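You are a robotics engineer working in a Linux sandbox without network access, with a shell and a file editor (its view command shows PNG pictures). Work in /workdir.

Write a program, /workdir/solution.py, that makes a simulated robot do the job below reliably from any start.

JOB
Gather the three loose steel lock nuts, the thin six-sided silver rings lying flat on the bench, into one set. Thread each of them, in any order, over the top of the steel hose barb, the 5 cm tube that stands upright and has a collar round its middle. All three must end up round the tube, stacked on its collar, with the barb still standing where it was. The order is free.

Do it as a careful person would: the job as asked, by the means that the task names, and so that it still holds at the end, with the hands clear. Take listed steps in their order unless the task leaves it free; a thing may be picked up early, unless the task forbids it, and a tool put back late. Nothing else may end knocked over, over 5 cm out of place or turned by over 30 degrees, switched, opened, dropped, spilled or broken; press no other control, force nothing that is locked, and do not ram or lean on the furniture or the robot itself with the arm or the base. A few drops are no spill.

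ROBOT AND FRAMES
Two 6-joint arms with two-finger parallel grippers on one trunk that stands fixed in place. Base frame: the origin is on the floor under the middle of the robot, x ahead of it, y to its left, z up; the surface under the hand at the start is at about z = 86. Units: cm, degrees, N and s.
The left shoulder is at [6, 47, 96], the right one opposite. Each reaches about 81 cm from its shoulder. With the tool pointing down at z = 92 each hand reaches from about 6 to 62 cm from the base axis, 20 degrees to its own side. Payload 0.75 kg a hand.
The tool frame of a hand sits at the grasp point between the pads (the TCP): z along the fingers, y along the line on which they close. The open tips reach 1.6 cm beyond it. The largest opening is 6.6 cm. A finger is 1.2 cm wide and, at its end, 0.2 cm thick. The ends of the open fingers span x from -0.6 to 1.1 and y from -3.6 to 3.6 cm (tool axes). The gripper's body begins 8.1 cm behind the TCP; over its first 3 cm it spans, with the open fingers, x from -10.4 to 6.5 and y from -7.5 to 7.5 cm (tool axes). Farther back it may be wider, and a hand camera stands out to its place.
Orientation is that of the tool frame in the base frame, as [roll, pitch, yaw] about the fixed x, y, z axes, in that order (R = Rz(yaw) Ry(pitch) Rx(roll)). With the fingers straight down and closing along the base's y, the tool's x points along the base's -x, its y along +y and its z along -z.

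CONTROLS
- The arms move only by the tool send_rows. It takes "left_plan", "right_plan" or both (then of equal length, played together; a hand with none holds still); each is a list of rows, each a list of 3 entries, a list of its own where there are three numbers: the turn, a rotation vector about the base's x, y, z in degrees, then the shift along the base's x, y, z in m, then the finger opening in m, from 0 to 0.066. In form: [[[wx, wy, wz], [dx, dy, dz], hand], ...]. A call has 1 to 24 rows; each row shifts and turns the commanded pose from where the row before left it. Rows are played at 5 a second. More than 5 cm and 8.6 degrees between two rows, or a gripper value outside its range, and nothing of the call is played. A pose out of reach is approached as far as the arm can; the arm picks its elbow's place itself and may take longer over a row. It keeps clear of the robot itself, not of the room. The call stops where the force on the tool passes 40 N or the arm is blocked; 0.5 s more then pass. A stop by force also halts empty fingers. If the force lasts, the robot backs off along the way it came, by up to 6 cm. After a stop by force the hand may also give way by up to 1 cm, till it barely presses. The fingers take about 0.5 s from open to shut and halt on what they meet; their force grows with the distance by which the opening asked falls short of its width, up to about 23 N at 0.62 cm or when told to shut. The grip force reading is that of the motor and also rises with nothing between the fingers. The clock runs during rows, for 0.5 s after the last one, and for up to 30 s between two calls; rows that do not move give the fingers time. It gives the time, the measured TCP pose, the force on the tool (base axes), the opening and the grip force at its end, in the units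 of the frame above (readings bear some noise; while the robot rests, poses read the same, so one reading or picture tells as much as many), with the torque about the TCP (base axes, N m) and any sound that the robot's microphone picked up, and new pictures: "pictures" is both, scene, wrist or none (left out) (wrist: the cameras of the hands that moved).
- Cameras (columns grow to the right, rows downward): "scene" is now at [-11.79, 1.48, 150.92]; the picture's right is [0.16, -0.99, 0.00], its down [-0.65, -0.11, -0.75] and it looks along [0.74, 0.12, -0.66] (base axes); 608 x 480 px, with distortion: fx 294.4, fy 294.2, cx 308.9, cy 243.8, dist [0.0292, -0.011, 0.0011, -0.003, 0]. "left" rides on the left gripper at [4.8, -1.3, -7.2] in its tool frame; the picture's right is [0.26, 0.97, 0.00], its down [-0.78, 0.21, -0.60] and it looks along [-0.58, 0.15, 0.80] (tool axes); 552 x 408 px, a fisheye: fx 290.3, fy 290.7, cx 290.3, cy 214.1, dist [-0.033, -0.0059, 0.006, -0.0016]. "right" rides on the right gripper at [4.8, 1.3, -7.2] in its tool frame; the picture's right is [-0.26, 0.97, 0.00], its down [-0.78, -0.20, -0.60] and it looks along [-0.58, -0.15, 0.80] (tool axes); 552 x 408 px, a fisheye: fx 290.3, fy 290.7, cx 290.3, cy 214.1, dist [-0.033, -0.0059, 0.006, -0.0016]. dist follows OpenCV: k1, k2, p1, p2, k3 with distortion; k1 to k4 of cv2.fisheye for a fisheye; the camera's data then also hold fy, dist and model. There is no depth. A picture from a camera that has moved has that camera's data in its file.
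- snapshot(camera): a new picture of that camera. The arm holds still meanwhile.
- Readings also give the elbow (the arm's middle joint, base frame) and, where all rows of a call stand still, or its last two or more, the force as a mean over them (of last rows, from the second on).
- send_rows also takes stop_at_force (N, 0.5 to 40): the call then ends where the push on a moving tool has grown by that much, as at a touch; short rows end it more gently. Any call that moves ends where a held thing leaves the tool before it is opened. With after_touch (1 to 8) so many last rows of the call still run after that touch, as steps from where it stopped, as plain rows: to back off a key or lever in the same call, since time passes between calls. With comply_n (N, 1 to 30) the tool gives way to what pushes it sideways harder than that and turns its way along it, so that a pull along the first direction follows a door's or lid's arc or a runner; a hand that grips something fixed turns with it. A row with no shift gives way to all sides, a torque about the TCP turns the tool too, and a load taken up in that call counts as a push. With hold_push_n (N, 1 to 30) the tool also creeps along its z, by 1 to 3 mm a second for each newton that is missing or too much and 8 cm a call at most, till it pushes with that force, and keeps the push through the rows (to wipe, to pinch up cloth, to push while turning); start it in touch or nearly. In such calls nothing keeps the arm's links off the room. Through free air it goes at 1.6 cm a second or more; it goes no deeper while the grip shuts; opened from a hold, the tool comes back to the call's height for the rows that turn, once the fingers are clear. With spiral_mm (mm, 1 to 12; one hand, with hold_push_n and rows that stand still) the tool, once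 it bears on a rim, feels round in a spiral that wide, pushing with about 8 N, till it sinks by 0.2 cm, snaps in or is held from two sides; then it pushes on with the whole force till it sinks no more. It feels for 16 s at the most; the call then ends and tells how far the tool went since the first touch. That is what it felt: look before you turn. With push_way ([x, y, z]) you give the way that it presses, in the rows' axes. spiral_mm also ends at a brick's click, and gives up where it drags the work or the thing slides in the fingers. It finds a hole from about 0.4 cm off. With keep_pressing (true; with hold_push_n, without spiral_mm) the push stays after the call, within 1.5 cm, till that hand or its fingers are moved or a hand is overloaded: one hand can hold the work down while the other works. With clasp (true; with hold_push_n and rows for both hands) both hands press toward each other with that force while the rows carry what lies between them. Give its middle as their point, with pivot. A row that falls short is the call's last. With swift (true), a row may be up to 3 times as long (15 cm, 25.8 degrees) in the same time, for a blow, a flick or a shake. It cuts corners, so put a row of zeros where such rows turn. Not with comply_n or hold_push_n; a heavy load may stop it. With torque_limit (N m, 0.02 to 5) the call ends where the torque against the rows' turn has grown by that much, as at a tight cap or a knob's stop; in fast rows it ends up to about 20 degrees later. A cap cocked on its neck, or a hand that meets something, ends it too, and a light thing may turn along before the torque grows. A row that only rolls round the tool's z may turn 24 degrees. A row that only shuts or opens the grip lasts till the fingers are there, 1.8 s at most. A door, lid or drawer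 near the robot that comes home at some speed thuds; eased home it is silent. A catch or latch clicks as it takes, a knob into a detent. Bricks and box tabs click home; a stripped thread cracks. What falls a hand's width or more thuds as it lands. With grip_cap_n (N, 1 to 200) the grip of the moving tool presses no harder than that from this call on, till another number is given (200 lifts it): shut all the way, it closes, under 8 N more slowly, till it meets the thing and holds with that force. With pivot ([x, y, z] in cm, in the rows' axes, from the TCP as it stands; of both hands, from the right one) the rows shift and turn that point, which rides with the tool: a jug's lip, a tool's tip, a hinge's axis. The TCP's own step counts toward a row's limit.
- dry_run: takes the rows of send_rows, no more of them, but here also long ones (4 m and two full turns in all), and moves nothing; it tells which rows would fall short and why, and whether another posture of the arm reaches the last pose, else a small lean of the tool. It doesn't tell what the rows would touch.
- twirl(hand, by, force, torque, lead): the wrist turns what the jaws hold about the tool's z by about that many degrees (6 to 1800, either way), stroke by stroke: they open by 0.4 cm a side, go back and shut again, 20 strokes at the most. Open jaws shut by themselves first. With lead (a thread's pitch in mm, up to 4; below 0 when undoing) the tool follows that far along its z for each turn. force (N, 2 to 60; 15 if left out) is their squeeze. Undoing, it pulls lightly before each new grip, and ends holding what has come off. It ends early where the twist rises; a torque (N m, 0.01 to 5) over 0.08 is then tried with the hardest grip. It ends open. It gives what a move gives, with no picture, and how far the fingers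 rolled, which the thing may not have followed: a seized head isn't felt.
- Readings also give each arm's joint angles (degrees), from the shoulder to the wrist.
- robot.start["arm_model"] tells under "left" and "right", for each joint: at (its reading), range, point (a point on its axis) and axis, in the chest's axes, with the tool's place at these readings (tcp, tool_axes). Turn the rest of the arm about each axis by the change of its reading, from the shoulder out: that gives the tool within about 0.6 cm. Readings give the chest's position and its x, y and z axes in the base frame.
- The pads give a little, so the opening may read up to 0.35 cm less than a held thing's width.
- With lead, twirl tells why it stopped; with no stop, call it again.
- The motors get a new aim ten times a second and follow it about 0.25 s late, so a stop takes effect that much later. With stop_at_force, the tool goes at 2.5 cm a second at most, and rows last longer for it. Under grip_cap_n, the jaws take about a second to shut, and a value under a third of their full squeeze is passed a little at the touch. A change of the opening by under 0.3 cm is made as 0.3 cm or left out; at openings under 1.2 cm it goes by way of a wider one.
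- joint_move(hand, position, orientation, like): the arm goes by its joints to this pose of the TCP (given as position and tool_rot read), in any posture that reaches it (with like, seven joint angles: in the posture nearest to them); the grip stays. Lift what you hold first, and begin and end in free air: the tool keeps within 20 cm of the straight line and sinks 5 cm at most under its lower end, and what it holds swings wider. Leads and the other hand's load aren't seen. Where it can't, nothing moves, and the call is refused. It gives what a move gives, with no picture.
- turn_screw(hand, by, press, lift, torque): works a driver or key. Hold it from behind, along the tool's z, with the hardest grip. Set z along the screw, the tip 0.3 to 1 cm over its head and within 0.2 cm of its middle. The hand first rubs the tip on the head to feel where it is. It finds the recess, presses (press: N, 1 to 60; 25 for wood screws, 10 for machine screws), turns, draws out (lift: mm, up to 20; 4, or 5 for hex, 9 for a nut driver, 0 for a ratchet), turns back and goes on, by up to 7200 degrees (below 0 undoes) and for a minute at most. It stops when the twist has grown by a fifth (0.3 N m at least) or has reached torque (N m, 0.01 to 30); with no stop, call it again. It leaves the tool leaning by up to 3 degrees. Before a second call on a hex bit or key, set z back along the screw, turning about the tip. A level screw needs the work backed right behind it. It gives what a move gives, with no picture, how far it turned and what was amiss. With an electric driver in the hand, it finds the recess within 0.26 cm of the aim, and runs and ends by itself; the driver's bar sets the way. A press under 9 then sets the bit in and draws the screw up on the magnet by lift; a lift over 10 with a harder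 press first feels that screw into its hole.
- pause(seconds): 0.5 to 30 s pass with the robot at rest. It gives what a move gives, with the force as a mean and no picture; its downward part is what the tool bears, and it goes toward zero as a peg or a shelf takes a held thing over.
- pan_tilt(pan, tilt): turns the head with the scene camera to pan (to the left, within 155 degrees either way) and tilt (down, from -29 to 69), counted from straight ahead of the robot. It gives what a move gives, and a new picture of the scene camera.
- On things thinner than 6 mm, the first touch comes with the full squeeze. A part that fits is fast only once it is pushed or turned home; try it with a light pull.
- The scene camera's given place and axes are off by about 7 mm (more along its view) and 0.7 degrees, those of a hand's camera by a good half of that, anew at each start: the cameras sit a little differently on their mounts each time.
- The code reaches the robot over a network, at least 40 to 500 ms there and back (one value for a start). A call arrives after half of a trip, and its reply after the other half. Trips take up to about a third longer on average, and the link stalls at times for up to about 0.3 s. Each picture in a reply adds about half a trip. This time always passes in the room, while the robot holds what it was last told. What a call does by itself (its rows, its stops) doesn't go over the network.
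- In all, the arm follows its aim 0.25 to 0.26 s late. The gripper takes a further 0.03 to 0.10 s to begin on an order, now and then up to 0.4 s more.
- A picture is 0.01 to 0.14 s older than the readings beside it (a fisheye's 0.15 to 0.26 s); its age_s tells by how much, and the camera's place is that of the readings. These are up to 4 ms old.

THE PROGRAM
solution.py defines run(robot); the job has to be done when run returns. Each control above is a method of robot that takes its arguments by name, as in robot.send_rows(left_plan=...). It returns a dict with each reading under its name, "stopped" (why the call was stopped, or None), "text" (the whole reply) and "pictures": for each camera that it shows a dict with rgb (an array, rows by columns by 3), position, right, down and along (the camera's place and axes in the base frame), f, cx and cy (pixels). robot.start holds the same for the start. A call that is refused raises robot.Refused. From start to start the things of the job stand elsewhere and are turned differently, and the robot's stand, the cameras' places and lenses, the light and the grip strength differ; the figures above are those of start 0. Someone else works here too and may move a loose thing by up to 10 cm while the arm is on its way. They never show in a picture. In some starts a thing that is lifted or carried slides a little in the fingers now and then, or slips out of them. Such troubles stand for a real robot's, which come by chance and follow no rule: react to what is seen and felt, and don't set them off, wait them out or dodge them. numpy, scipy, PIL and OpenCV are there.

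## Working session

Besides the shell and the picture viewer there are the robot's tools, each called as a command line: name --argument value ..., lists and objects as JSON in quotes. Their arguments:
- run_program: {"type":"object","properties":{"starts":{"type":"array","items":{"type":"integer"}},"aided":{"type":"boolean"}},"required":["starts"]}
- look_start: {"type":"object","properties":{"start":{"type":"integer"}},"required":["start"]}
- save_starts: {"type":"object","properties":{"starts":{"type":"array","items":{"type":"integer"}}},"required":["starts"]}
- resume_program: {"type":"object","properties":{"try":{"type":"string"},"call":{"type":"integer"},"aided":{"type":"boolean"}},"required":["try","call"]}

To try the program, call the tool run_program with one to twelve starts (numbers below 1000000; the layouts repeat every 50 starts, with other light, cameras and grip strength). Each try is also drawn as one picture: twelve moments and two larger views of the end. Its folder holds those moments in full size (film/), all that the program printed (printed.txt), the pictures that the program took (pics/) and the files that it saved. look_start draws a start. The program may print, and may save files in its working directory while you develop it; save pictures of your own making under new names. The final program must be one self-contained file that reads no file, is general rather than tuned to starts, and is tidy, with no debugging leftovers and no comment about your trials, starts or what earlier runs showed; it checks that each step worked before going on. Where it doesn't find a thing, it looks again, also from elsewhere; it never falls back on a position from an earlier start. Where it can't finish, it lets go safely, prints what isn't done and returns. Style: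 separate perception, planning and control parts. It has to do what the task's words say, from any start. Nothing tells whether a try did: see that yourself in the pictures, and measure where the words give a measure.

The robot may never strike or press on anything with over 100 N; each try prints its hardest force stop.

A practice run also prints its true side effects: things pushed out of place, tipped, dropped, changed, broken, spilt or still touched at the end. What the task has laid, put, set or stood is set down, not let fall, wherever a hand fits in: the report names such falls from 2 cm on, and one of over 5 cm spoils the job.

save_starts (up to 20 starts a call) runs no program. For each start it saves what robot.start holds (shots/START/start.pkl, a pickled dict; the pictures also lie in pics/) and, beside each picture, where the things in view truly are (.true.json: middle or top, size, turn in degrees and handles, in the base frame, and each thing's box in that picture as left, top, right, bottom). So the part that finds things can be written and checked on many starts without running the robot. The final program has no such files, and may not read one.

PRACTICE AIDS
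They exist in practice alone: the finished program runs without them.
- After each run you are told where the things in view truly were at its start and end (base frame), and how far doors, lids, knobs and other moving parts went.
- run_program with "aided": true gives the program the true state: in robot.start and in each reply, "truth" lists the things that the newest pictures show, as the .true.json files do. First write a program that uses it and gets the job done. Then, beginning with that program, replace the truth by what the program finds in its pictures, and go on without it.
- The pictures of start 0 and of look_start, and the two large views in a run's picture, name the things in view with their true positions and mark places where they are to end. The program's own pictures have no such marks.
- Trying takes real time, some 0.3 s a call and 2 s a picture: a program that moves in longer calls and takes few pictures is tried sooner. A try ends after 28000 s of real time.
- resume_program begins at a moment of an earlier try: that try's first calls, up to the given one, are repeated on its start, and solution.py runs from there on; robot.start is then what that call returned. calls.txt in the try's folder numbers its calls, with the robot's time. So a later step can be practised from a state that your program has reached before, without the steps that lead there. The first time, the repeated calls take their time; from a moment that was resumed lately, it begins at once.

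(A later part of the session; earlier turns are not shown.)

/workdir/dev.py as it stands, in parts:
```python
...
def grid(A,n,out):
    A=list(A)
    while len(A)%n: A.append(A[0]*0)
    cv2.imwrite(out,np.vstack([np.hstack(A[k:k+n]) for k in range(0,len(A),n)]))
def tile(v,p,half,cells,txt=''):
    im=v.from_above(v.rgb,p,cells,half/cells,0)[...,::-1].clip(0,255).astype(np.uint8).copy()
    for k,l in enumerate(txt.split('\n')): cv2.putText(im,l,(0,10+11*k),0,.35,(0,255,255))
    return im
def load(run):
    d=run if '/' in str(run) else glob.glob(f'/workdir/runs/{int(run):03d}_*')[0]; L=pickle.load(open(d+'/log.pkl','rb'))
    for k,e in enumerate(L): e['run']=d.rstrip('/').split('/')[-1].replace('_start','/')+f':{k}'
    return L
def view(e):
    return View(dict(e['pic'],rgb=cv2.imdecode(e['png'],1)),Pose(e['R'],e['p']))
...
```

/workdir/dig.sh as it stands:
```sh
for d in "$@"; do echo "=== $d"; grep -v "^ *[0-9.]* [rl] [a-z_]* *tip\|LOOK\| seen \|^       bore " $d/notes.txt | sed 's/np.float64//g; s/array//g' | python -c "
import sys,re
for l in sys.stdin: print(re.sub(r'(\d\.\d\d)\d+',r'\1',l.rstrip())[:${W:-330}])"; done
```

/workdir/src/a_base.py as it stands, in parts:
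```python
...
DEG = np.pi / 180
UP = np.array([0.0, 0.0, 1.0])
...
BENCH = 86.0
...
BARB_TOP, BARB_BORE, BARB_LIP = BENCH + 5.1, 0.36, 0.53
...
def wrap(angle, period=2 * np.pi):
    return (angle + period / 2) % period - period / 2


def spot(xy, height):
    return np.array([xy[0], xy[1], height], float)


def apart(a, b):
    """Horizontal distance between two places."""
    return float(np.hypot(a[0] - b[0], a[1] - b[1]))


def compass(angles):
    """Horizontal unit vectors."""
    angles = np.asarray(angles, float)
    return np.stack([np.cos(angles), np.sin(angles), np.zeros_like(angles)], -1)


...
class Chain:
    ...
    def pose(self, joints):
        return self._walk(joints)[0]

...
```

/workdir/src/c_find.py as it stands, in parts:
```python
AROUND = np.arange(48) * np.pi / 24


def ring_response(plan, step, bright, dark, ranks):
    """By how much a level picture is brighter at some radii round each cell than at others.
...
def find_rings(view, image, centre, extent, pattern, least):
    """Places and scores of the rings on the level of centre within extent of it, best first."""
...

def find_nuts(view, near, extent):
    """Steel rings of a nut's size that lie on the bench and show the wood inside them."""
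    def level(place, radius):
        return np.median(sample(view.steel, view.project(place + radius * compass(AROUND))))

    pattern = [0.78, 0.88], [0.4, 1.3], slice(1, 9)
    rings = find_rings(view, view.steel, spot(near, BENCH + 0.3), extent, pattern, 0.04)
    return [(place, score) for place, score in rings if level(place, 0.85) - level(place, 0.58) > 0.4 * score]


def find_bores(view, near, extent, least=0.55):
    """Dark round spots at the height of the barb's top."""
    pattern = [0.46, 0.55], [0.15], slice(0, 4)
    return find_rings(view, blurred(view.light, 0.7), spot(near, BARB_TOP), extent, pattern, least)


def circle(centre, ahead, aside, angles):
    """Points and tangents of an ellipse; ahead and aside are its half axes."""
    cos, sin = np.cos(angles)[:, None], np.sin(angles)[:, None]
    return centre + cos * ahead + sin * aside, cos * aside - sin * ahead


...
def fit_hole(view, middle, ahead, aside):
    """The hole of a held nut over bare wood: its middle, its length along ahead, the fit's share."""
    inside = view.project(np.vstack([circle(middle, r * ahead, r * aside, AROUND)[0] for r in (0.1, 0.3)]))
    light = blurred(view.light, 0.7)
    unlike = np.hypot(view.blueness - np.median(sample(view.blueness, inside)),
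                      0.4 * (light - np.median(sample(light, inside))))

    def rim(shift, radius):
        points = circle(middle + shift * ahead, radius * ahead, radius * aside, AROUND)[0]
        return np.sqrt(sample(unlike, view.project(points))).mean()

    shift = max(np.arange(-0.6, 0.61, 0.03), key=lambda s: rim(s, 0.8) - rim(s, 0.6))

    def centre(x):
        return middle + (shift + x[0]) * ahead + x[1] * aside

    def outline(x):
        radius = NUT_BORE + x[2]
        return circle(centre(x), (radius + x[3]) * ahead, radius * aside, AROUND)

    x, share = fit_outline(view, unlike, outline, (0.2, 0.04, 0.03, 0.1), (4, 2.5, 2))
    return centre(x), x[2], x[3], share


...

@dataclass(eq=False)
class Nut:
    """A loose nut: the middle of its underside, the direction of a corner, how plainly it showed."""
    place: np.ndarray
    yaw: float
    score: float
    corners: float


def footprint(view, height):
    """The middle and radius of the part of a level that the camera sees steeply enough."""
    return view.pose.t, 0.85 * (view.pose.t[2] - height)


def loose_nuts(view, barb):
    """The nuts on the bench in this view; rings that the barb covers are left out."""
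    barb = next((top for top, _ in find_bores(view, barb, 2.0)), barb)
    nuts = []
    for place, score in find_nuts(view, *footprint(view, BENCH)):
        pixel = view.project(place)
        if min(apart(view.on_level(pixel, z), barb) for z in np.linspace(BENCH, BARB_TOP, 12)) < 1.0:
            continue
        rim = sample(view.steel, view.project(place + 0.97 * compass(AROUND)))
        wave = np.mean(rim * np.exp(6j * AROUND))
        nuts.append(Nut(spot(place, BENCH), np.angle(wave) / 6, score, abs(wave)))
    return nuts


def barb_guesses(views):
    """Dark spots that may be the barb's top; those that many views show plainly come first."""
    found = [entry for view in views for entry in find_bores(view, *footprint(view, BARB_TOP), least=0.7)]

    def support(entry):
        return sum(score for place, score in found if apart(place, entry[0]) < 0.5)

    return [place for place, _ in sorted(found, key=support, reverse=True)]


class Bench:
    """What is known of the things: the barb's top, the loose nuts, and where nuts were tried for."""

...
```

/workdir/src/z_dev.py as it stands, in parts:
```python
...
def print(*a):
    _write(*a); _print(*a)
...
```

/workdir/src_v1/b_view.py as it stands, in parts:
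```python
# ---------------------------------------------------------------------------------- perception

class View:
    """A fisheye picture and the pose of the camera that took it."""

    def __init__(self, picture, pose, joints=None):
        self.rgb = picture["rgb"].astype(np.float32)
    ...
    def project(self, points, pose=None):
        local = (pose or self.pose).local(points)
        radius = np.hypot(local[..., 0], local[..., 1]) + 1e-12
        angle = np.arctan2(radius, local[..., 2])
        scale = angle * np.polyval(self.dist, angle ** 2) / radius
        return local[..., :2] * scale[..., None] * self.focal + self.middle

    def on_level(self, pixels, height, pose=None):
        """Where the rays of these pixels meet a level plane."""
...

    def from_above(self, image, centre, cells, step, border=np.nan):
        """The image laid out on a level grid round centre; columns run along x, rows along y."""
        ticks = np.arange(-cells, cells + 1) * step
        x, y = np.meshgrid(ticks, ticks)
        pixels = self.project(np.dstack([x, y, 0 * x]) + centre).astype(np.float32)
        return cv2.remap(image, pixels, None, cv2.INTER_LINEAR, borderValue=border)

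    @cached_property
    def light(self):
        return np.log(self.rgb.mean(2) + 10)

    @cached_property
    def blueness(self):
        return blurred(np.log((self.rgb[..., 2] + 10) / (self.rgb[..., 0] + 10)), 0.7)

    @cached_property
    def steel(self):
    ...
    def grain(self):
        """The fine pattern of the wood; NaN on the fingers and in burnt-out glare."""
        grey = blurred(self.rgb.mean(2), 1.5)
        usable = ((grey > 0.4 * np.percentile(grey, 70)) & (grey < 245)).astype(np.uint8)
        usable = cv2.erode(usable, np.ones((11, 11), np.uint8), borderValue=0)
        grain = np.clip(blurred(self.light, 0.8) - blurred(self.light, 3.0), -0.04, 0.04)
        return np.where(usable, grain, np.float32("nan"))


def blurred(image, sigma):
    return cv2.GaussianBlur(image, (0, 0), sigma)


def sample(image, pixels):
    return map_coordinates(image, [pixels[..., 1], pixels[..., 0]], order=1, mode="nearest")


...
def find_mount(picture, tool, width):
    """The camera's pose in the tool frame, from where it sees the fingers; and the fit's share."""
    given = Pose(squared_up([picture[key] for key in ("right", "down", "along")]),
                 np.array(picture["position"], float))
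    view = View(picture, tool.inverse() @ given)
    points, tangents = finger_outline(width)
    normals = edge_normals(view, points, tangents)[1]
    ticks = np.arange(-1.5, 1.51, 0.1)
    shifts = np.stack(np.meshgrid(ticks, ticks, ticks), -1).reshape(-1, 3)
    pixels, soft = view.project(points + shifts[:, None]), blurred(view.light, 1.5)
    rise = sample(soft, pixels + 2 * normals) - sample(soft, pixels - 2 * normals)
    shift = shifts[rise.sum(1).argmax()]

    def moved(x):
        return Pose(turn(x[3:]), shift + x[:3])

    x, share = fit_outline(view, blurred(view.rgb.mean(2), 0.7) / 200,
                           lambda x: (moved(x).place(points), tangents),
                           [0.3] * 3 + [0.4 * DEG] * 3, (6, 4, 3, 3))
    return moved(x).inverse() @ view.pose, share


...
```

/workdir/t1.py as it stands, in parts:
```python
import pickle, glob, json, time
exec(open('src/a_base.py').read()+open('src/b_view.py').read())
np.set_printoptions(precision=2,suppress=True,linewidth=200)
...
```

View /workdir/v/a.png

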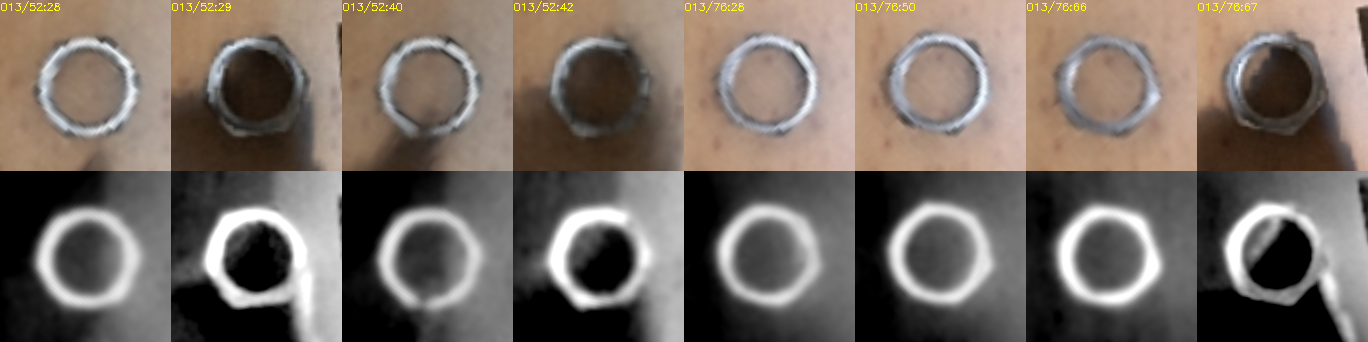

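```bash
cd /workdir; cat > t15.py <<'E'
from dev import *
S=pickle.load(open('v/set.pkl','rb'))
PAT=[0.78, 0.88], [0.4, 1.3], slice(1, 9)
R=[]
for s in S:
    if s['ang']>14: continue
    v=view(s['e']); c=spot(s['t']['centre'],86.3)
    F=[find_rings(v,im,c,1.9,PAT,-1) for im in (v.steel,v.blueness,blurred(v.light,.7))]
    F=[f[0] if f else (c,0) for f in F]
    p=max(F[:2],key=lambda f:f[1])[0]
    W=[np.mean(sample(im,v.project(p+.97*compass(AROUND)))*np.exp(6j*AROUND))*np.exp(-6j*s['t']['yaw']*DEG) for im in (v.steel,v.blueness,blurred(v.light,.7))]
    R.append(dict(s=s,F=F,W=W,p=p))
pickle.dump(R,open('v/R.pkl','wb'))
for i,n in enumerate(('steel','blue','light')):
    sc=np.array([r['F'][i][1] for r in R]); w=np.array([r['W'][i] for r in R])
    print(n,'score',np.percentile(sc,[0,1,2,5,10,50]).round(3),'real',np.percentile(w.real,[0,1,2,5,10,50]).round(3),'err',np.percentile(abs(np.angle(w))/6/DEG,[50,90,95,98,99,100]).round(1))
print('best',np.percentile([max(r['F'][0][1],r['F'][1][1]) for r in R],[0,1,2,5,10,50]))
print('d',np.percentile([apart(r['F'][0][0],r['F'][1][0]) for r in R],[50,90,95,99,100]))
R.sort(key=lambda r:min(r['F'][1][1]/.1,r['W'][1].real/.02))
A=[]
for r in R[:27]:
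    v=view(r['s']['e']); b=v.from_above(v.blueness,r['p'],75,1.6/75,0); b=((b-np.median(b))*600+100).clip(0,255).astype(np.uint8)
    A.append(np.vstack([tile(v,r['p'],1.6,75,r['s']['e']['run']+f" h{r['s']['h']:.0f}\n"+' '.join(f"{f[1]:.2f}" for f in r['F'])+'\n'+' '.join(f"{abs(w)*100:.1f}/{np.angle(w)/6/DEG:.0f}" for w in r['W'])),np.dstack([b]*3)]))
grid(A,9,'v/a.png')
E
python t15.py
```

```text
steel score [-0.01 -0.    0.    0.11  0.16  0.28] real [-0.01 -0.01 -0.01 -0.01  0.    0.04] err [ 1.2 10.9 26.3 28.5 29.2 29.9]
blue score [-0.01 -0.    0.01  0.17  0.2   0.34] real [-0.    0.    0.    0.01  0.01  0.04] err [ 0.9  2.4  3.5  8.6 12.6 28.8]
light score [-0.04 -0.02 -0.02 -0.01 -0.01  0.01] real [-0.05 -0.04 -0.04 -0.03 -0.01  0.03] err [ 2.  26.2 28.7 29.6 29.8 29.9]
best [-0.01 -0.    0.01  0.17  0.22  0.35]
d [0.05 0.11 0.13 1.6  2.29]
```

View /workdir/v/a.png

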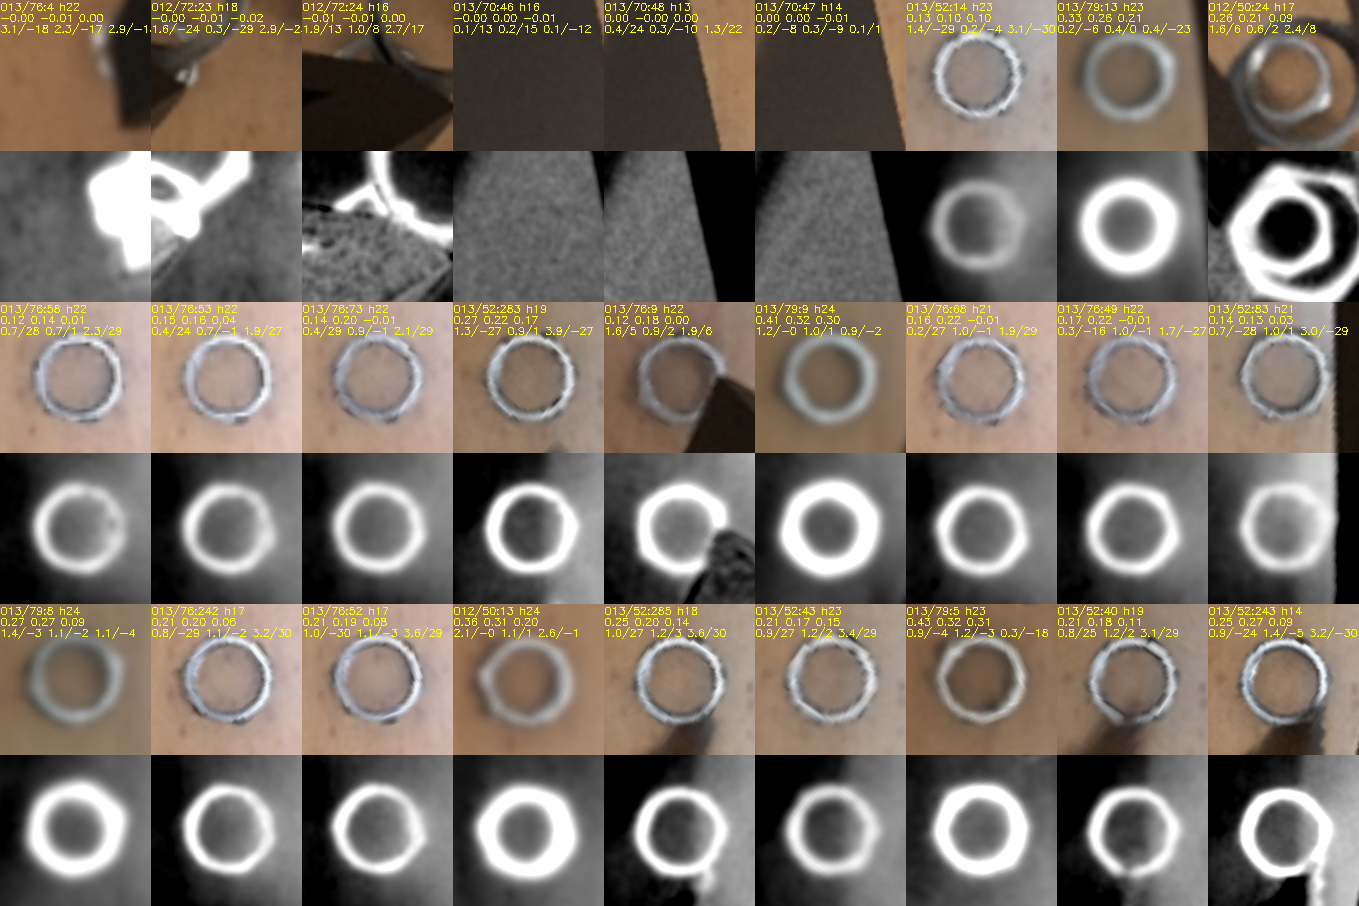

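```bash
cd /workdir; cat > t16.py <<'E'
from dev import *
from multiprocessing import Pool
PAT=[0.78, 0.88], [0.4, 1.3], slice(1, 9)
def one(e):
    v=view(e); c,ext=footprint(v,BENCH); out=[]
    T=[t['centre'] for t in e['truth'] if 'nut' in t['name'] and t['centre'][2]<86.5]; B=[t['centre'] for t in e['truth'] if 'barb' in t['name']]
    IM=(v.blueness,v.steel); P=[]
    for im in IM:
        P+=[p for p,s in find_rings(v,im,spot(c,86.3),ext,PAT,.03) if all(apart(p,q)>.6 for q in P)]
    for p in P:
        k=any(apart(p,t)<2 for t in T)
        if not k and B and min(apart(v.on_level(v.project(p),z),B[0]) for z in np.linspace(86,91.1,12))<2: continue
        if not k and 1.4<e['width']<1.9 and apart(p,c)<3.5: continue
        sc=[max([s for _,s in find_rings(v,im,p,.4,PAT,-1)] or [0]) for im in IM]
        lv=lambda im,r:np.median(sample(im,v.project(p+r*compass(AROUND))))
        op=[lv(im,.85)-lv(im,.58) for im in IM]
        w=abs(np.mean(sample(v.blueness,v.project(p+.97*compass(AROUND)))*np.exp(6j*AROUND)))
        ang=np.degrees(np.arctan(apart(p,c)/(c[2]-86)))
        out.append(dict(k=k,sc=sc,op=op,w=w,ang=ang,h=c[2]-86,p=p,who=e['who'],run=e['run'],tile=tile(v,p,2.2,50,f"{e['run']} {ang:.0f}\n"+' '.join(f'{x*100:.0f}' for x in sc+op)+f' c{w*100:.1f}')))
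    return out
E_=[e for d in sys.argv[1:] for e in load(d) if e['who'] in('look_from','sight','inspect','pick','put_down')]
cv2.setNumThreads(1)
with Pool(2) as p: rows=sum(p.map(one,E_,8),[])
pickle.dump(rows,open('v/rows.pkl','wb')); print(len(E_),len(rows))
E
time python t16.py runs/011* runs/012* runs/013*
cat > t17.py <<'E'
from dev import *
R=pickle.load(open('v/rows.pkl','rb'))
ok=lambda r,i,th:r['sc'][i]>th and r['op'][i]>.4*r['sc'][i]
for k in(1,0):
    A=[r for r in R if r['k']==k]; print(k,len(A))
    for th in(.04,.06,.08,.1): print(' ',th,'blue',sum(ok(r,0,th) for r in A),'steel',sum(ok(r,1,th) for r in A),'either',sum(ok(r,0,th) or ok(r,1,th) for r in A))
A=[r for r in R if r['k'] and r['who']!='look_from' and r['ang']<12]; print(len(A),'corners',np.percentile([r['w'] for r in A],[0,1,2,5,10,50]).round(3),np.percentile([r['w']/max(r['sc']) for r in A],[0,1,2,5,10,50]).round(3),np.percentile([r['sc'][0] for r in A],[0,1,2,5,10,50]))
t=sorted([r for r in R if r['k'] and ok(r,1,.04)],key=lambda r:r['sc'][0])[:30]; f=sorted([r for r in R if not r['k'] and (ok(r,0,.04) or ok(r,1,.04))],key=lambda r:-max(r['sc']))[:75]
grid([r['tile'] for r in t+f],15,'v/a.png')
E
python t17.py
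```

```text
908 717
1 554
  0.04 blue 520 steel 538 either 546
  0.06 blue 513 steel 527 either 538
  0.08 blue 504 steel 519 either 529
  0.1 blue 498 steel 502 either 524
0 163
  0.04 blue 2 steel 21 either 22
  0.06 blue 1 steel 15 either 15
  0.08 blue 1 steel 13 either 13
  0.1 blue 1 steel 10 either 10
169 corners [0.01 0.01 0.01 0.01 0.03 0.04] [0.03 0.04 0.04 0.05 0.07 0.11] [0.15 0.18 0.19 0.22 0.27 0.37]
real	6m24.829s
user	11m52.671s
sys	0m33.486s
```

View /workdir/v/a.png

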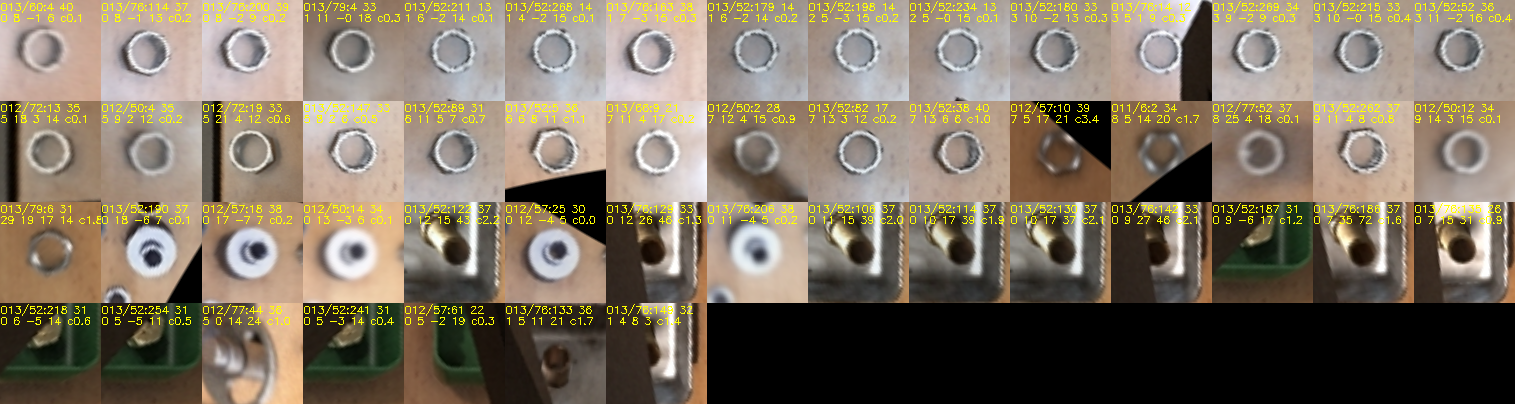

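```bash
cd /workdir; cat > t18.py <<'E'
from dev import *
R=pickle.load(open('v/rows.pkl','rb'))
E_={e['run']:e for d in glob.glob('runs/01[123]*') for e in load(d)}
for r in R:
    e=E_[r['run']]; v=view(e); p=r['p']; l=blurred(v.light,.7)
    ring=lambda im,q:sample(im,v.project(p+q*compass(AROUND)))
    r['same']=[np.percentile(abs(ring(l,a)-ring(l,1.3)),q) for a,q in((.35,50),(.35,70),(.2,70))]
    T=[t for t in e['truth'] if 'nut' in t['name'] and apart(t['centre'],p)<2]
    if T: r['W']=[np.mean(ring(im,q)*np.exp(6j*(AROUND-T[0]['yaw']*DEG))) for im,q in((v.blueness,.97),(l,.97),(l,1.02))]
pickle.dump(R,open('v/rows2.pkl','wb'))
for k in(1,0):
    A=np.array([r['same'] for r in R if r['k']==k and r['sc'][0]<.05 and r['sc'][1]>.04]); print(k,len(A)); print(np.percentile(A,[0,5,10,25,50,75,90,95,100],axis=0).T)
print('blue false',[(r['run'],np.round(r['sc'],2),np.round(r['op'],2)) for r in R if not r['k'] and r['sc'][0]>.05])
for r in sorted([r for r in R if r['k'] and r['sc'][0]<.16 and r['ang']<26 and r['sc'][1]>.04],key=lambda r:r['sc'][0]):
    print(r['run'],f"a{r['ang']:.0f} h{r['h']:.0f}",np.round(r['sc'],2),' '.join(f"{abs(w)*100:.1f}/{np.angle(w)/6/DEG:.0f}" for w in r['W']))
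E
python t18.py
```

```text
1 21
[[0.06 0.08 0.1  0.1  0.13 0.28 0.43 0.44 0.45]
 [0.1  0.11 0.12 0.14 0.18 0.38 0.5  0.51 0.52]
 [0.08 0.11 0.11 0.12 0.16 0.29 0.4  0.41 0.47]]
0 143
[[0.17 0.22 0.25 0.31 0.41 0.54 0.61 0.76 1.14]
 [0.21 0.3  0.34 0.4  0.53 0.69 0.82 1.   1.44]
 [0.26 0.47 0.54 0.8  0.89 1.01 1.17 1.3  1.51]]
blue false [('012/77:44', array([0.05, 0.  ]), array([0.14, 0.24], dtype=float32)), ('013/52:204', array([0.05, 0.2 ]), array([-0.  ,  0.02], dtype=float32)), ('013/60:8', array([0.14, 0.16]), array([-0.01,  0.03], dtype=float32)), ('013/79:6', array([0.29, 0.19]), array([0.17, 0.14], dtype=float32))]
013/52:211 a13 h24 [0.01 0.06] 0.1/21 4.7/-28 4.0/-27
013/52:268 a14 h23 [0.01 0.04] 0.1/15 6.5/29 5.0/-30
013/52:179 a14 h23 [0.01 0.06] 0.2/18 4.5/30 3.6/30
013/52:198 a14 h24 [0.02 0.05] 0.2/-25 4.3/-30 3.3/30
013/52:234 a13 h24 [0.02 0.05] 0.1/1 4.9/-29 3.6/29
013/76:14 a12 h22 [0.03 0.05] 0.3/21 4.9/21 3.2/22
013/66:9 a21 h24 [0.07 0.11] 0.2/-22 1.5/-26 1.3/-24
013/52:82 a17 h21 [0.07 0.13] 0.2/-13 4.5/-27 4.2/-29
013/52:14 a4 h23 [0.09 0.13] 0.3/-0 3.8/-28 3.2/-29
011/6:4 a22 h21 [0.1  0.16] 0.5/-4 2.6/4 2.7/4
013/52:259 a24 h24 [0.12 0.1 ] 1.0/-0 1.7/29 1.8/30
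013/52:83 a15 h21 [0.13 0.14] 1.0/1 3.2/-28 4.1/-28
013/52:146 a17 h20 [0.13 0.09] 0.7/6 3.9/28 3.5/28
013/76:58 a3 h22 [0.14 0.13] 0.7/1 2.5/30 1.6/29
013/52:183 a25 h22 [0.14 0.09] 1.2/3 3.2/23 3.0/24
013/52:85 a16 h21 [0.16 0.22] 0.9/-2 3.0/-29 2.8/28
012/50:1 a20 h24 [0.16 0.27] 0.9/-1 1.9/-1 1.8/-2
```

```bash
cd /workdir; python - <<'E'
p='src/b_view.py'; s=open(p).read()
a=s.index("    @cached_property\n    def light"); b=s.index("    @cached_property\n    def grain")
s=s[:a]+'''    def round_about(self, image, centre, radius):
        """The image's values on a level circle."""
        return sample(image, self.project(centre + radius * compass(AROUND)))

    @cached_property
    def raw_light(self):
        return np.log(self.rgb.mean(2) + 10)

    @cached_property
    def light(self):
        return blurred(self.raw_light, 0.7)

    @cached_property
    def blueness(self):
        return blurred(np.log((self.rgb[..., 2] + 10) / (self.rgb[..., 0] + 10)), 0.7)

'''+s[b:]
s=s.replace("blurred(self.light, 0.8) - blurred(self.light, 3.0)","blurred(self.raw_light, 0.8) - blurred(self.raw_light, 3.0)")
s=s.replace("blurred(view.light, 1.5)","blurred(view.raw_light, 1.5)")
s=s.replace("perception\n\nclass View","perception\n\nAROUND = np.arange(48) * np.pi / 24\n\n\nclass View")
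open(p,'w').write(s)
p='src/c_find.py'; s=open(p).read()
s=s.replace('AROUND = np.arange(48) * np.pi / 24\n\n\n','')
s=s.replace("blurred(view.light, 0.7)","view.light")
s=s.replace('''    light = view.light
    unlike = np.hypot(view.blueness - np.median(sample(view.blueness, inside)),
                      0.4 * (light - np.median(sample(light, inside))))''','''    unlike = np.hypot(view.blueness - np.median(sample(view.blueness, inside)),
                      0.4 * (view.light - np.median(sample(view.light, inside))))''')
a=s.index("def find_nuts"); b=s.index("def find_bores")
s=s[:a]+s[b:]
a=s.index("@dataclass(eq=False)"); b=s.index("def barb_guesses")
s=s[:a]+'''@dataclass
class Nut:
    """A loose nut: the middle of its underside, the direction of a corner, how plainly each showed."""
    place: np.ndarray
    yaw: float
    score: float = 0.3
    corners: float = 0.1


def footprint(view, height):
    """The middle and radius of the part of a level that the camera sees steeply enough."""
    return view.pose.t, 0.85 * (view.pose.t[2] - height)


def find_nuts(view, near, extent):
    """Thin steel rings on the bench.

    Steel is bluer than wood. In glare it is only brighter, and its bevelled corners are dark.
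    """
    pattern, nuts = ([0.78, 0.88], [0.4, 1.3], slice(1, 9)), []
    for image, least, glare in ((view.blueness, 0.07, False), (view.light, 0.04, True)):
        for place, score in find_rings(view, image, spot(near, BENCH + 0.3), extent, pattern, least):
            middle, hole, ring, rim, outside = (view.round_about(image, place, radius)
                                                for radius in (0.2, 0.58, 0.85, 0.97, 1.3))
            thin = np.median(ring) - np.median(hole) > 0.4 * score
            on_wood = not glare or np.percentile(np.abs(middle - outside), 70) < 0.45
            if thin and on_wood and all(apart(place, nut.place) > 1.0 for nut in nuts):
                wave = np.mean(rim * np.exp(6j * AROUND)) * (-1 if glare else 1)
                nuts.append(Nut(spot(place, BENCH), np.angle(wave) / 6, score, abs(wave) / score))
    return nuts


def loose_nuts(view, barb):
    """The nuts on the bench in this view; rings that the barb covers are left out."""
    barb = next((top for top, _ in find_bores(view, barb, 2.0)), barb)

    def gap(nut):
        pixel = view.project(nut.place + UP * 0.3)
        return min(apart(view.on_level(pixel, z), barb) for z in np.linspace(BENCH, BARB_TOP, 12))

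    return [nut for nut in find_nuts(view, *footprint(view, BENCH)) if gap(nut) > 1.0]


'''+s[b:]
open(p,'w').write(s)
E
cat > t19.py <<'E'
from dev import *
from multiprocessing import Pool
def one(e):
    v=view(e); out=[]
    T=[t for t in e['truth'] if 'nut' in t['name'] and t['centre'][2]<86.5]; B=[t['centre'] for t in e['truth'] if 'barb' in t['name']]
    for n in loose_nuts(v,spot(B[0] if B else (100,0),BARB_TOP)):
        t=[t for t in T if apart(t['centre'],n.place)<2]; ang=np.degrees(np.arctan(apart(n.place,v.pose.t)/(v.pose.t[2]-86)))
        out.append(dict(k=bool(t),n=n,run=e['run'],who=e['who'],ang=ang,err=t and wrap(n.yaw/DEG-t[0]['yaw'],60),tile=tile(v,n.place+UP*.3,2.2,50,f"{e['run']} {ang:.0f}\n{n.score:.2f} {n.corners:.3f}")))
    return out
E_=[e for d in sys.argv[1:] for e in load(d) if e['who'] in('look_from','sight','inspect','pick','put_down','approach')]
cv2.setNumThreads(1)
with Pool(2) as p: R=sum(p.map(one,E_,8),[])
pickle.dump(R,open('v/rows3.pkl','wb')); print(len(E_),'true',sum(r['k'] for r in R),'false',sum(not r['k'] for r in R))
A=[r for r in R if r['k'] and r['who']!='look_from' and r['ang']<12]
print(len(A),'corners',np.percentile([r['n'].corners for r in A],[0,1,2,5,50]).round(3),'err',np.percentile([abs(r['err']) for r in A],[50,90,99,100]))
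print('all err',np.percentile([abs(r['err']) for r in R if r['k']],[50,90,95,99,100]))
f=[r['tile'] for r in R if not r['k']][:60]
if f: grid(f,15,'v/a.png')
E
time python t19.py runs/011* runs/012* runs/013*
```

```text
908 true 531 false 6
169 corners [0.04 0.04 0.05 0.06 0.11] err [0.76 1.99 3.5  8.64]
all err [ 1.04  2.96  4.19 21.81 29.47]
real	5m39.582s
user	10m31.140s
sys	0m32.286s
```

```bash
cd /workdir; W=200 sh dig.sh runs/013_start60 runs/013_start66 runs/013_start70 runs/013_start79; grep -B4 "no room" runs/013_start60/notes.txt | cut -c1-220;  grep -B3 "does not lie" runs/013_start79/notes.txt | sed 's/off.*w / /' | cut -c1-220
```

```text
=== runs/013_start60
       mount 0.97
       mount 0.97
       guess [ 31.99 -12.58  91.1 ]
       map [ 30.8  -13.95  91.1 ] [([42.9, -1.5], 0.26, 0.01), ([42.1, -3.2], 0.3, 0.02), ([20.4, 8.0], 0.36, 0.00), ([32.7, -28.5], 0.37, 0.01)]
Trying again: there is no room to grip the nut.
       grip right [ 32.77 -28.48  86.  ] 98.10 27.0 29.63 13.05
       hold -0.05 0.03 -0.05 0.00 1.0
Trying again: the right arm was stopped: stopped in row 4 (right hand): the held thing left the tool; the commanded pose is now the measured one.
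Trying again: no nut lies where one was expected.
       grip right [20.98  9.08 86.  ] 86.90 27.0 11.21 7.14
Trying again: no nut lies where one was expected.
       guess [ 32.11 -12.64  91.1 ]
       grip right [ 31.49 -14.39  86.  ] 80.34 27.0 26.21 0.34
       hold 0.20 0.01 -0.04 0.00 1.0
       likeness 0.94 [(([ 32.21, -12.65,  91.1 ]), 1.09)]
       enter [-0.01 -0.05 -0.83] [(([0.17, 0.08, 0.83]), 0.92)]
       guess [ 32.1  -12.63  91.1 ]
       grip right [43.   -1.59 86.  ] 97.10 27.0 7.48 3.87
       hold -0.01 0.00 -0.03 0.00 1.0
       likeness 0.92 [(([ 32.26, -12.58,  91.1 ]), 1.05)]
       enter [-0.01 -0.06 -0.74] [(([0.14, 0.19, 0.74]), 0.81)]
       guess [ 32.11 -12.62  91.1 ]
       grip right [23.75  1.95 86.  ] 20.62 27.0 13.36 12.00
       hold -0.05 0.00 -0.03 -0.02 0.97
       likeness 0.97 [(([ 32.1 , -12.63,  91.1 ]), 0.94)]
       enter [-0.01 -0.12 -0.77] [(([ 0.19, -0.03,  0.77]), 0.80)]
       guess [ 32.11 -12.64  91.1 ]
All three nuts are on the barb.
=== runs/013_start66
       mount 0.76
       mount 0.79
       guess [48.47 -3.81 91.1 ]
       map [48.47 -3.82 91.1 ] [([43.8, 11.5], 0.22, 0.02), ([33.0, -6.1], 0.31, 0.04), ([29.6, -18.6], 0.32, 0.01)]
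       grip right [ 29.63 -18.62  86.  ] 93.08 27.0 28.72 20.35
       hold -0.03 0.03 -0.04 -0.00 0.87
       likeness 0.96 [(([48.66, -3.76, 91.1 ]), 0.90)]
       enter [ 0.1  -0.03 -0.76] [(([0.06, 0.13, 0.76]), 0.71)]
       guess [48.47 -3.86 91.1 ]
       grip right [32.13 -5.37 86.  ] 96.95 27.0 17.58 11.29
Trying again: no nut lies where one was expected.
       grip right [28.97  3.27 86.  ] 102.31 27.0 11.90 9.15
       hold -0.06 0.03 -0.05 -0.01 0.95
       likeness 0.94 [(([48.63, -3.74, 91.1 ]), 0.82)]
       enter [ 0.    0.03 -0.82] [(([ 0.15, -0.01,  0.82]), 0.61)]
       guess [48.48 -3.83 91.1 ]
       grip left [43.75 11.44 86.  ] 253.92 27.0 11.55 13.48
       grip right [31.15  0.61 86.  ] 120.15 27.0 10.36 4.35
       hold 0.00 0.06 -0.07 0.01 0.93
       likeness 0.85 [(([48.61, -3.82, 91.1 ]), 0.88)]
       enter [-0.1  -0.08 -0.82] [(([0.16, 0.09, 0.82]), 0.70)]
       guess [48.46 -3.85 91.1 ]
All three nuts are on the barb.
=== runs/013_start70
       mount 0.77
       mount 0.77
       guess [59.39 -6.95 91.1 ]
       guess [44.32 -6.9  91.1 ]
       map [43.77 -6.54 91.1 ] [([45.1, 20.7], 0.31, 0.01), ([35.7, 16.7], 0.34, 0.02), ([30.5, -6.0], 0.43, 0.02)]
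       grip right [30.49 -6.03 86.  ] 72.08 27.0 21.27 8.87
       hold -0.07 0.02 -0.06 0.00 0.95
       likeness 0.97 [(([44.01, -6.52, 91.1 ]), 0.63)]
       enter [-0.01  0.02 -0.79] [(([0.2 , 0.05, 0.79]), 0.78)]
       guess [43.81 -6.56 91.1 ]
       grip left [35.72 16.69 86.  ] 300.02 27.0 26.28 22.64
       grip left [45.1  20.78 86.  ] 301.11 27.0 21.07 24.77
       grip right [27.66  2.11 86.  ] 87.03 27.0 15.02 8.61
Trying again: the right arm was stopped: stopped in row 9 (right hand): the held thing left the tool; the commanded pose is now the measured one.
       grip right [33.71  0.01 86.  ] 1.55 27.0 9.69 9.54
       hold -0.06 0.03 -0.03 -0.03 0.93
       likeness 0.95 [(([43.83, -6.55, 91.1 ]), 0.59)]
       enter [-0.04 -0.18 -0.64] [(([0.15, 0.1 , 0.64]), 0.78)]
       guess [43.85 -6.59 91.1 ]
       guess [43.89 -6.36 91.1 ]
       grip right [42.98 -9.93 86.  ] 56.81 27.0 16.81 1.68
       hold 0.12 0.02 -0.05 0.00 0.95
       likeness 0.97 [(([43.91, -6.45, 91.1 ]), 0.84)]
       enter [-0.09  0.03 -1.02] [(([0.25, 0.02, 1.02]), 0.83)]
       guess [43.81 -6.54 91.1 ]
All three nuts are on the barb.
=== runs/013_start79
       mount 1.0
       mount 1.0
       guess [41.84 13.28 91.1 ]
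       map [41.79 13.26 91.1 ] [([38.5, -0.8], 0.34, 0.02), ([40.7, 7.0], 0.36, 0.01), ([39.3, 8.6], 0.38, 0.04), ([39.0, 18.7], 0.41, 0.01), ([39.5, -2.5], 0.42, 0.00)]
       guess [41.88 13.29 91.1 ]
       grip left [38.93 18.69 86.  ] 282.45 27.0 23.36 4.28
       hold 0.12 -0.02 -0.02 -0.00 0.83
       likeness 0.98 [(([41.91, 13.31, 91.1 ]), 1.16)]
       enter [ 0.05 -0.02 -0.79] [(([ 0.16, -0.02,  0.79]), 0.80)]
       guess [41.79 13.23 91.1 ]
       guess [41.97 13.27 91.1 ]
       grip left [39.27  8.62 86.  ] -18.33 33.0 18.69 1.52
       hold -0.05 -0.00 -0.00 -0.09 0.79
Trying again: the nut does not lie level in the fingers.
       grip left [34.19 15.96 86.  ] -17.51 27.0 25.53 6.45
       hold 0.02 -0.02 -0.01 -0.08 0.85
       likeness 0.90 [(([41.93, 13.37, 91.1 ]), 1.25)]
       enter [ 0.09 -0.05 -0.96] [(([0.06, 0.09, 0.96]), 1.21)]
       guess [41.8  13.29 91.1 ]
Trying again: no nut lies where one was expected.
       grip left [38.45 -0.82 86.  ] 291.72 13.0 6.57 7.85
       grip left [38.05  4.01 86.  ] -26.52 27.0 14.58 4.88
       hold -0.08 -0.00 -0.00 -0.06 0.85
       likeness 0.93 [(([41.96, 13.35, 91.1 ]), 1.41)]
       enter [-0.06 -0.05 -0.73] [(([0.24, 0.07, 0.73]), 1.23)]
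       guess [41.76 13.3  91.1 ]
All three nuts are on the barb.
  91.9 l travel     tip [ 27.11  35.99 102.68] miss [ 0.13 -0.03  0.61] q [ 0.02  0.87  0.33 -0.07  0.3   0.37] w 6.60 [10.3, -4.0, 3.9]
  97.5 r travel     tip [43.07 -1.67 93.84] miss [ 0.15 -0.13 -0.46] q [ 0.09 -0.14 -0.63  0.19  0.82 -0.03] w 6.60 [-12.2, -13.5, -3.0]
  98.3 r LOOK 18 inspect off [-0.    0.01 -0.33  1.85 -0.16 -1.62] ((56, 41), 0.38) [ 0.03  0.   -0.01  0.03 -0.03 -0.02] w 6.60 [('nut', 43.1, -2.1, 86.2, 0)]
       seen [([42.94, -1.63], 0.44, 0.013, -21)]
Trying again: there is no room to grip the nut.
 222.9 l LOOK 36 thread  1.71 [('nut', 39.1, 13.6, 92.5, 0), ('arb', 41.6, 12.7, 88.6, 0), ('nut', 41.6, 12.7, 88.6, 0)]
       bore [41.8  13.26 91.1 ] 2.2566723823547363 [-0.01  0.01 -0.06] 1.0
       hold -0.05870678468783421 -0.006728402610373322 -0.0064255854215688555 -0.09096946256071378 0.7916666865348816
Trying again: the nut does not lie level in the fingers.
```

```bash
cd /workdir; cat > t20.py <<'E'
from dev import *
import re
for d in sys.argv[1:]:
  L=load(d); out=[]
  for k,e in enumerate(L):
    if e['who'] in('thread','enter','seat'):
        N=sorted([t for t in e['truth'] if 'nut' in t['name']],key=lambda t:-t['centre'][2]); B=[t for t in e['truth'] if 'barb' in t['name']]
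        if N and B: out.append(f"{e['who'][0]}{k}:{N[0]['tilt']}/{B[0]['tilt']}"+(f" z{N[0]['centre'][2]:.1f} d{apart(N[0]['centre'],B[0]['centre']):.1f}" if e['who']!='thread' else ''))
  print(d[5:],' '.join(out))
  try: T=[re.sub(r'\[.*?\]','',l).split() for l in open(d+'/notes.txt') if l.startswith('       bore')]; print('   bore score min',sorted(round(float(t[1]),2) for t in T)[:6],'share',sorted(round(float(t[2]),2) for t in T)[:6])
  except FileNotFoundError: pass
E
python t20.py runs/012* runs/013*; grep -A3 "guess \[59" runs/013_start70/notes.txt | cut -c1-150;  grep -B8 -A3 "held thing" runs/013_start60/notes.txt runs/013_start70/notes.txt -h | sed 's/off.*w / /' | cut -c1-150
```

```text
012_start50 t23:1/0 t24:0/0 t25:1/0 e26:0/0 z90.4 d0.1 s27:0/0 z88.7 d0.1 s28:0/0 z88.6 d0.2 t32:1/0 t33:1/0 t34:0/0 e35:1/0 z90.4 d0.1 s36:1/0 z89.2 d0.1 s37:0/0 z89.0 d0.1 t41:0/0 t42:0/0 t43:0/0 e44:0/0 z90.4 d0.0 s45:0/0 z89.6 d0.1 s46:0/0 z89.4 d0.1
012_start57 t32:1/0 t33:1/0 t34:0/0 e35:0/0 z90.3 d0.1 s36:1/0 z88.8 d0.1 s37:0/0 z88.6 d0.1 t41:1/0 t42:0/0 t43:0/0 e44:0/0 z90.4 d0.1 s45:1/0 z89.3 d0.1 s46:0/0 z89.0 d0.1 t85:1/0 t86:1/0 t87:1/0 e88:1/1 z90.3 d0.1 s89:1/0 z89.4 d0.1 s90:0/0 z89.4 d0.1
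012_start72 t23:0/0 t24:0/0 t25:0/0 e26:0/0 z90.4 d0.0 s27:0/0 z89.0 d0.1 s28:0/0 z88.6 d0.0 t32:0/0 t33:0/0 t34:0/0 e35:0/0 z90.4 d0.1 s36:0/0 z89.3 d0.2 s37:0/0 z89.0 d0.2 t49:1/0 t50:0/0 t51:0/0 e52:0/0 z90.5 d0.1 s53:0/0 z89.7 d0.0 s54:0/0 z89.4 d0.0
012_start77 t19:0/0 t20:0/0 t21:1/0 e22:0/0 z90.4 d0.1 s23:1/0 z88.7 d0.1 s24:0/0 z88.6 d0.1 t28:0/0 t29:0/0 t30:0/0 e31:0/0 z90.4 d0.1 s32:0/0 z89.3 d0.1 s33:0/0 z89.0 d0.1 t56:0/0 t57:0/0 t58:0/0 e59:0/0 z90.3 d0.0 s60:0/4 z89.6 d0.2 s61:0/0 z89.4 d0.1
013_start52 t21:1/0 t22:0/0 t23:0/0 e24:0/0 z90.4 d0.1 s25:1/0 z89.1 d0.1 t33:1/0 t34:1/0 t35:1/0 e36:0/0 z90.6 d0.1 s37:0/0 z89.6 d0.0
   bore score min [0.92, 0.95, 1.05, 1.09, 1.14, 1.27] share [1.0, 1.0, 1.0, 1.0, 1.0, 1.0]
013_start60 t22:0/0 t23:0/0 t32:1/0 t33:0/0 t34:0/0 e35:0/0 z90.4 d0.0 s36:0/0 z89.1 d0.1 t42:1/0 t43:1/0 t44:0/0 e45:0/0 z90.5 d0.1 s46:0/0 z89.6 d0.0 t53:1/0 t54:1/0 t55:0/0 e56:0/1 z90.4 d0.1 s57:0/1 z89.9 d0.1
   bore score min [0.85, 0.98, 0.99, 1.0, 1.02, 1.07] share [1.0, 1.0, 1.0, 1.0, 1.0, 1.0]
013_start66 t21:0/0 t22:0/0 t23:0/0 e24:0/0 z90.5 d0.1 s25:0/0 z89.1 d0.1 t33:1/0 t34:1/0 t35:1/0 e36:1/0 z90.4 d0.0 s37:1/0 z89.4 d0.0 t47:0/0 t48:0/0 t49:0/0 e50:0/1 z90.3 d0.1 s51:0/2 z89.8 d0.1
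   bore score min [1.04, 1.08, 1.1, 1.11, 1.59, 1.61] share [0.94, 0.98, 1.0, 1.0, 1.0, 1.0]
013_start70 t23:0/0 t24:1/0 t25:0/0 e26:0/0 z90.4 d0.0 s27:1/1 z88.7 d0.1 t44:1/0 t45:1/0 t46:0/0 e47:0/2 z90.6 d0.1 s48:0/1 z89.5 d0.2 t56:0/0 t57:0/0 t58:0/0 e59:1/0 z90.2 d0.1 s60:0/0 z89.8 d0.0
   bore score min [0.84, 0.92, 0.98, 0.99, 1.23, 1.33] share [0.94, 0.96, 0.98, 1.0, 1.0, 1.0]
013_start76 t21:0/0 t22:0/0 t23:0/0 e24:1/1 z90.3 d0.1 s25:1/0 z89.1 d0.1 t42:1/0 t43:1/0 t44:0/0 e45:0/1 z90.5 d0.1 s46:0/0 z89.6 d0.1
   bore score min [1.38, 1.4, 1.44, 1.57, 1.57, 1.58] share [1.0, 1.0, 1.0, 1.0, 1.0, 1.0]
013_start79 t23:0/0 t24:0/0 t25:0/0 e26:0/0 z90.4 d0.0 s27:0/0 z89.1 d0.1 t35:0/0 t36:0/0 t41:1/0 t42:1/0 t43:1/0 e44:1/0 z90.2 d0.1 s45:1/0 z89.5 d0.1 t56:0/0 t57:0/0 t58:1/0 e59:1/0 z90.4 d0.1 s60:1/0 z89.9 d0.1
   bore score min [0.61, 0.63, 0.69, 0.72, 1.16, 1.45] share [0.98, 0.98, 0.98, 0.98, 1.0, 1.0]
       guess [59.39 -6.95 91.1 ]
  82.6 l travel     tip [ 26.87  35.97 102.59] miss [-0.12 -0.05  0.52] q [-0.02  1.16  0.06 -0.19  0.01  0.33] w 6.60 [9.1, -4.2, 4.6]
  87.1 r travel     tip [ 60.17 -12.22  93.88] miss [ 0.03 -0.31 -0.49] q [ 0.32 -0.16 -0.5  -0.22  0.05 -0.05] w 6.60 [-27.8, -15.3, -6.8]
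  88.1 r LOOK 16 look_from off [ 0.    0.02 -0.07  0.83  1.13 -2.91] ((30, 27), 0.12) [-0.    0.   -0.    0.   -0.01 -0.01] w 6.60 []
 127.8 r rise       tip [ 32.73 -28.47  94.14] miss [-0.11  0.01 -0.16] q [-0.21  0.16 -0.46  0.08  0.53 -0.34] w 1.70 [0.9, 0.1, -9.4]
 129.9 r travel     tip [ 30.07 -17.78  94.52] miss [0.1  0.11 0.22] q [ 0.12  0.08  0.23 -0.37 -0.03  0.3 ] w 1.70 [8.9, 5.0, -1.4]
 130.7 r LOOK 22 thread  1.70 [('nut', 30.1, -18.2, 94.4, 0)]
       bore [ 32.01 -12.74  91.1 ] 1.1229939460754395 [ 0.07  0.05 -0.04] 1.0
 132.8 r thread     tip [ 31.38 -15.4   92.42] miss [-0.14 -0.05 -0.04] q [-0.1   0.22 -0.39 -0.08  0.25  0.04] w 1.70 [-8.1, -7.8, -0.7]
 133.6 r LOOK 23 thread  1.70 [('arb', 32.1, -13.1, 88.6, 0), ('nut', 31.4, -15.8, 92.3, 0)]
       bore [ 31.98 -12.62  91.1 ] 1.2103044986724854 [ 0.12 -0.05 -0.03] 1.0
       hold -0.055258924574782146 0.030617350330847323 -0.05206750278268817 0.002780747992468751 1.0
Trying again: the right arm was stopped: stopped in row 4 (right hand): the held thing left the tool; the commanded pose is now the measured one.
 140.0 r rise       tip [ 31.96 -12.84  94.64] miss [-0.04  0.23  0.34] q [-0.03  0.13  0.35 -0.6  -0.21  0.64] w 3.26 [0.0, 1.9, -8.6]
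 144.0 r travel     tip [42.19 -3.19 94.6 ] miss [0.14 0.01 0.3 ] q [ 0.    0.3  -0.02  0.24  0.32 -0.08] w 6.56 [-13.4, -12.6, -2.7]
 144.9 r LOOK 24 inspect  6.56 [('nut', 43.1, -2.1, 86.2, 0)]
--
 323.5 r settle     tip [28.16  2.07 87.  ] miss [ 0.46 -0.1   0.13] q [ 0.49  0.08  0.05 -0.1   0.13  0.19] w 3.26 [-2.9, -3.3, 3.4]
 324.9 r settle     tip [27.8   2.18 86.87] miss [ 0.11  0.01 -0.13] q [ 0.05 -0.21  0.08  0.11  0.15  0.04] w 3.26 [-4.5, -9.3, 1.3]
 326.6 r settle     tip [27.48  2.28 86.79] miss [-0.21  0.11 -0.08] q [-0.2  -0.09 -0.04 -0.3   0.1   0.24] w 3.26 [7.0, 12.9, -2.2]
 328.0 r settle     tip [27.92  2.03 86.78] miss [ 0.22 -0.14 -0.01] q [ 0.23  0.07 -0.13  0.15  0.09 -0.02] w 3.26 [4.0, 9.8, -3.1]
 329.5 r settle     tip [27.71  2.14 86.62] miss [ 0.01 -0.03 -0.16] q [ 0.04 -0.18  0.01 -0.09 -0.01  0.02] w 3.26 [-7.2, -14.9, 1.3]
 331.5 r pick       tip [27.75  2.25 86.1 ] miss [0.06 0.08 0.23] q [-0.04  0.03  0.51  0.48 -0.57 -0.57] w 3.28 [3.0, 1.8, 10.3]
 339.1 r pick       tip [27.64  2.03 87.7 ] miss [-0.06 -0.14 -0.36] q [ 0.03 -0.27 -0.16 -0.03 -0.06  0.2 ] w 1.72 [-0.9, -1.5, -9.7]
 341.8 r rise       tip [27.6   1.99 93.98] miss [-0.04 -0.05 -0.32] q [ 0.02 -0.28 -0.1  -0.09 -0.01  0.34] w 1.72 [-0.9, -2.0, -9.7]
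Trying again: the right arm was stopped: stopped in row 9 (right hand): the held thing left the tool; the commanded pose is now the measured one.
 360.6 r travel     tip [34.14 -0.03 95.31] miss [0.15 0.1  1.01] q [-0.4  -0.37  2.21  1.11 -2.32  0.36] w 6.60 [-7.3, -21.6, -4.1]
 361.6 r LOOK 41 inspect  6.60 [('nut', 34.2, -0.1, 86.2, 0)]
       seen [([43.09, -10.14], 0.22, 0.044, -5), ([33.71, 0.01], 0.2, 0.049, 2)]
```

```bash
cd /workdir; python - <<'E'
import json,glob,numpy as np,collections
D=collections.defaultdict(list)
for f in glob.glob('/workdir/shots/*/pics/*scene.true.json'):
    j=json.load(open(f)); j=j if isinstance(j,list) else j.get('things',j)
    for t in j:
        if 'centre' in t and 'size' in t:
            top=t.get('foot_top_z',[0,t['centre'][2]+t['size'][2]/2])[1]
            if top>89: D[t['name']].append(t['centre'][:2]+[top]+t['size'])
for k,v in D.items():
    v=np.array(v); print(f"{k:34s} n{len(v)} x {v[:,0].min():.0f}..{v[:,0].max():.0f} y {v[:,1].min():.0f}..{v[:,1].max():.0f} top {v[:,2].max():.0f} size {v[0,3:]}")
E
```

```text
steel hose barb                    n30 x 22..52 y -14..17 top 91 size [1.8 1.8 5.1]
steel cam spindle                  n2 x 64..70 y -3..7 top 90 size [3.6 3.6 4. ]
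measuring jug                      n1 x 34..34 y 86..86 top 100 size [17.3 12.  14.5]
```

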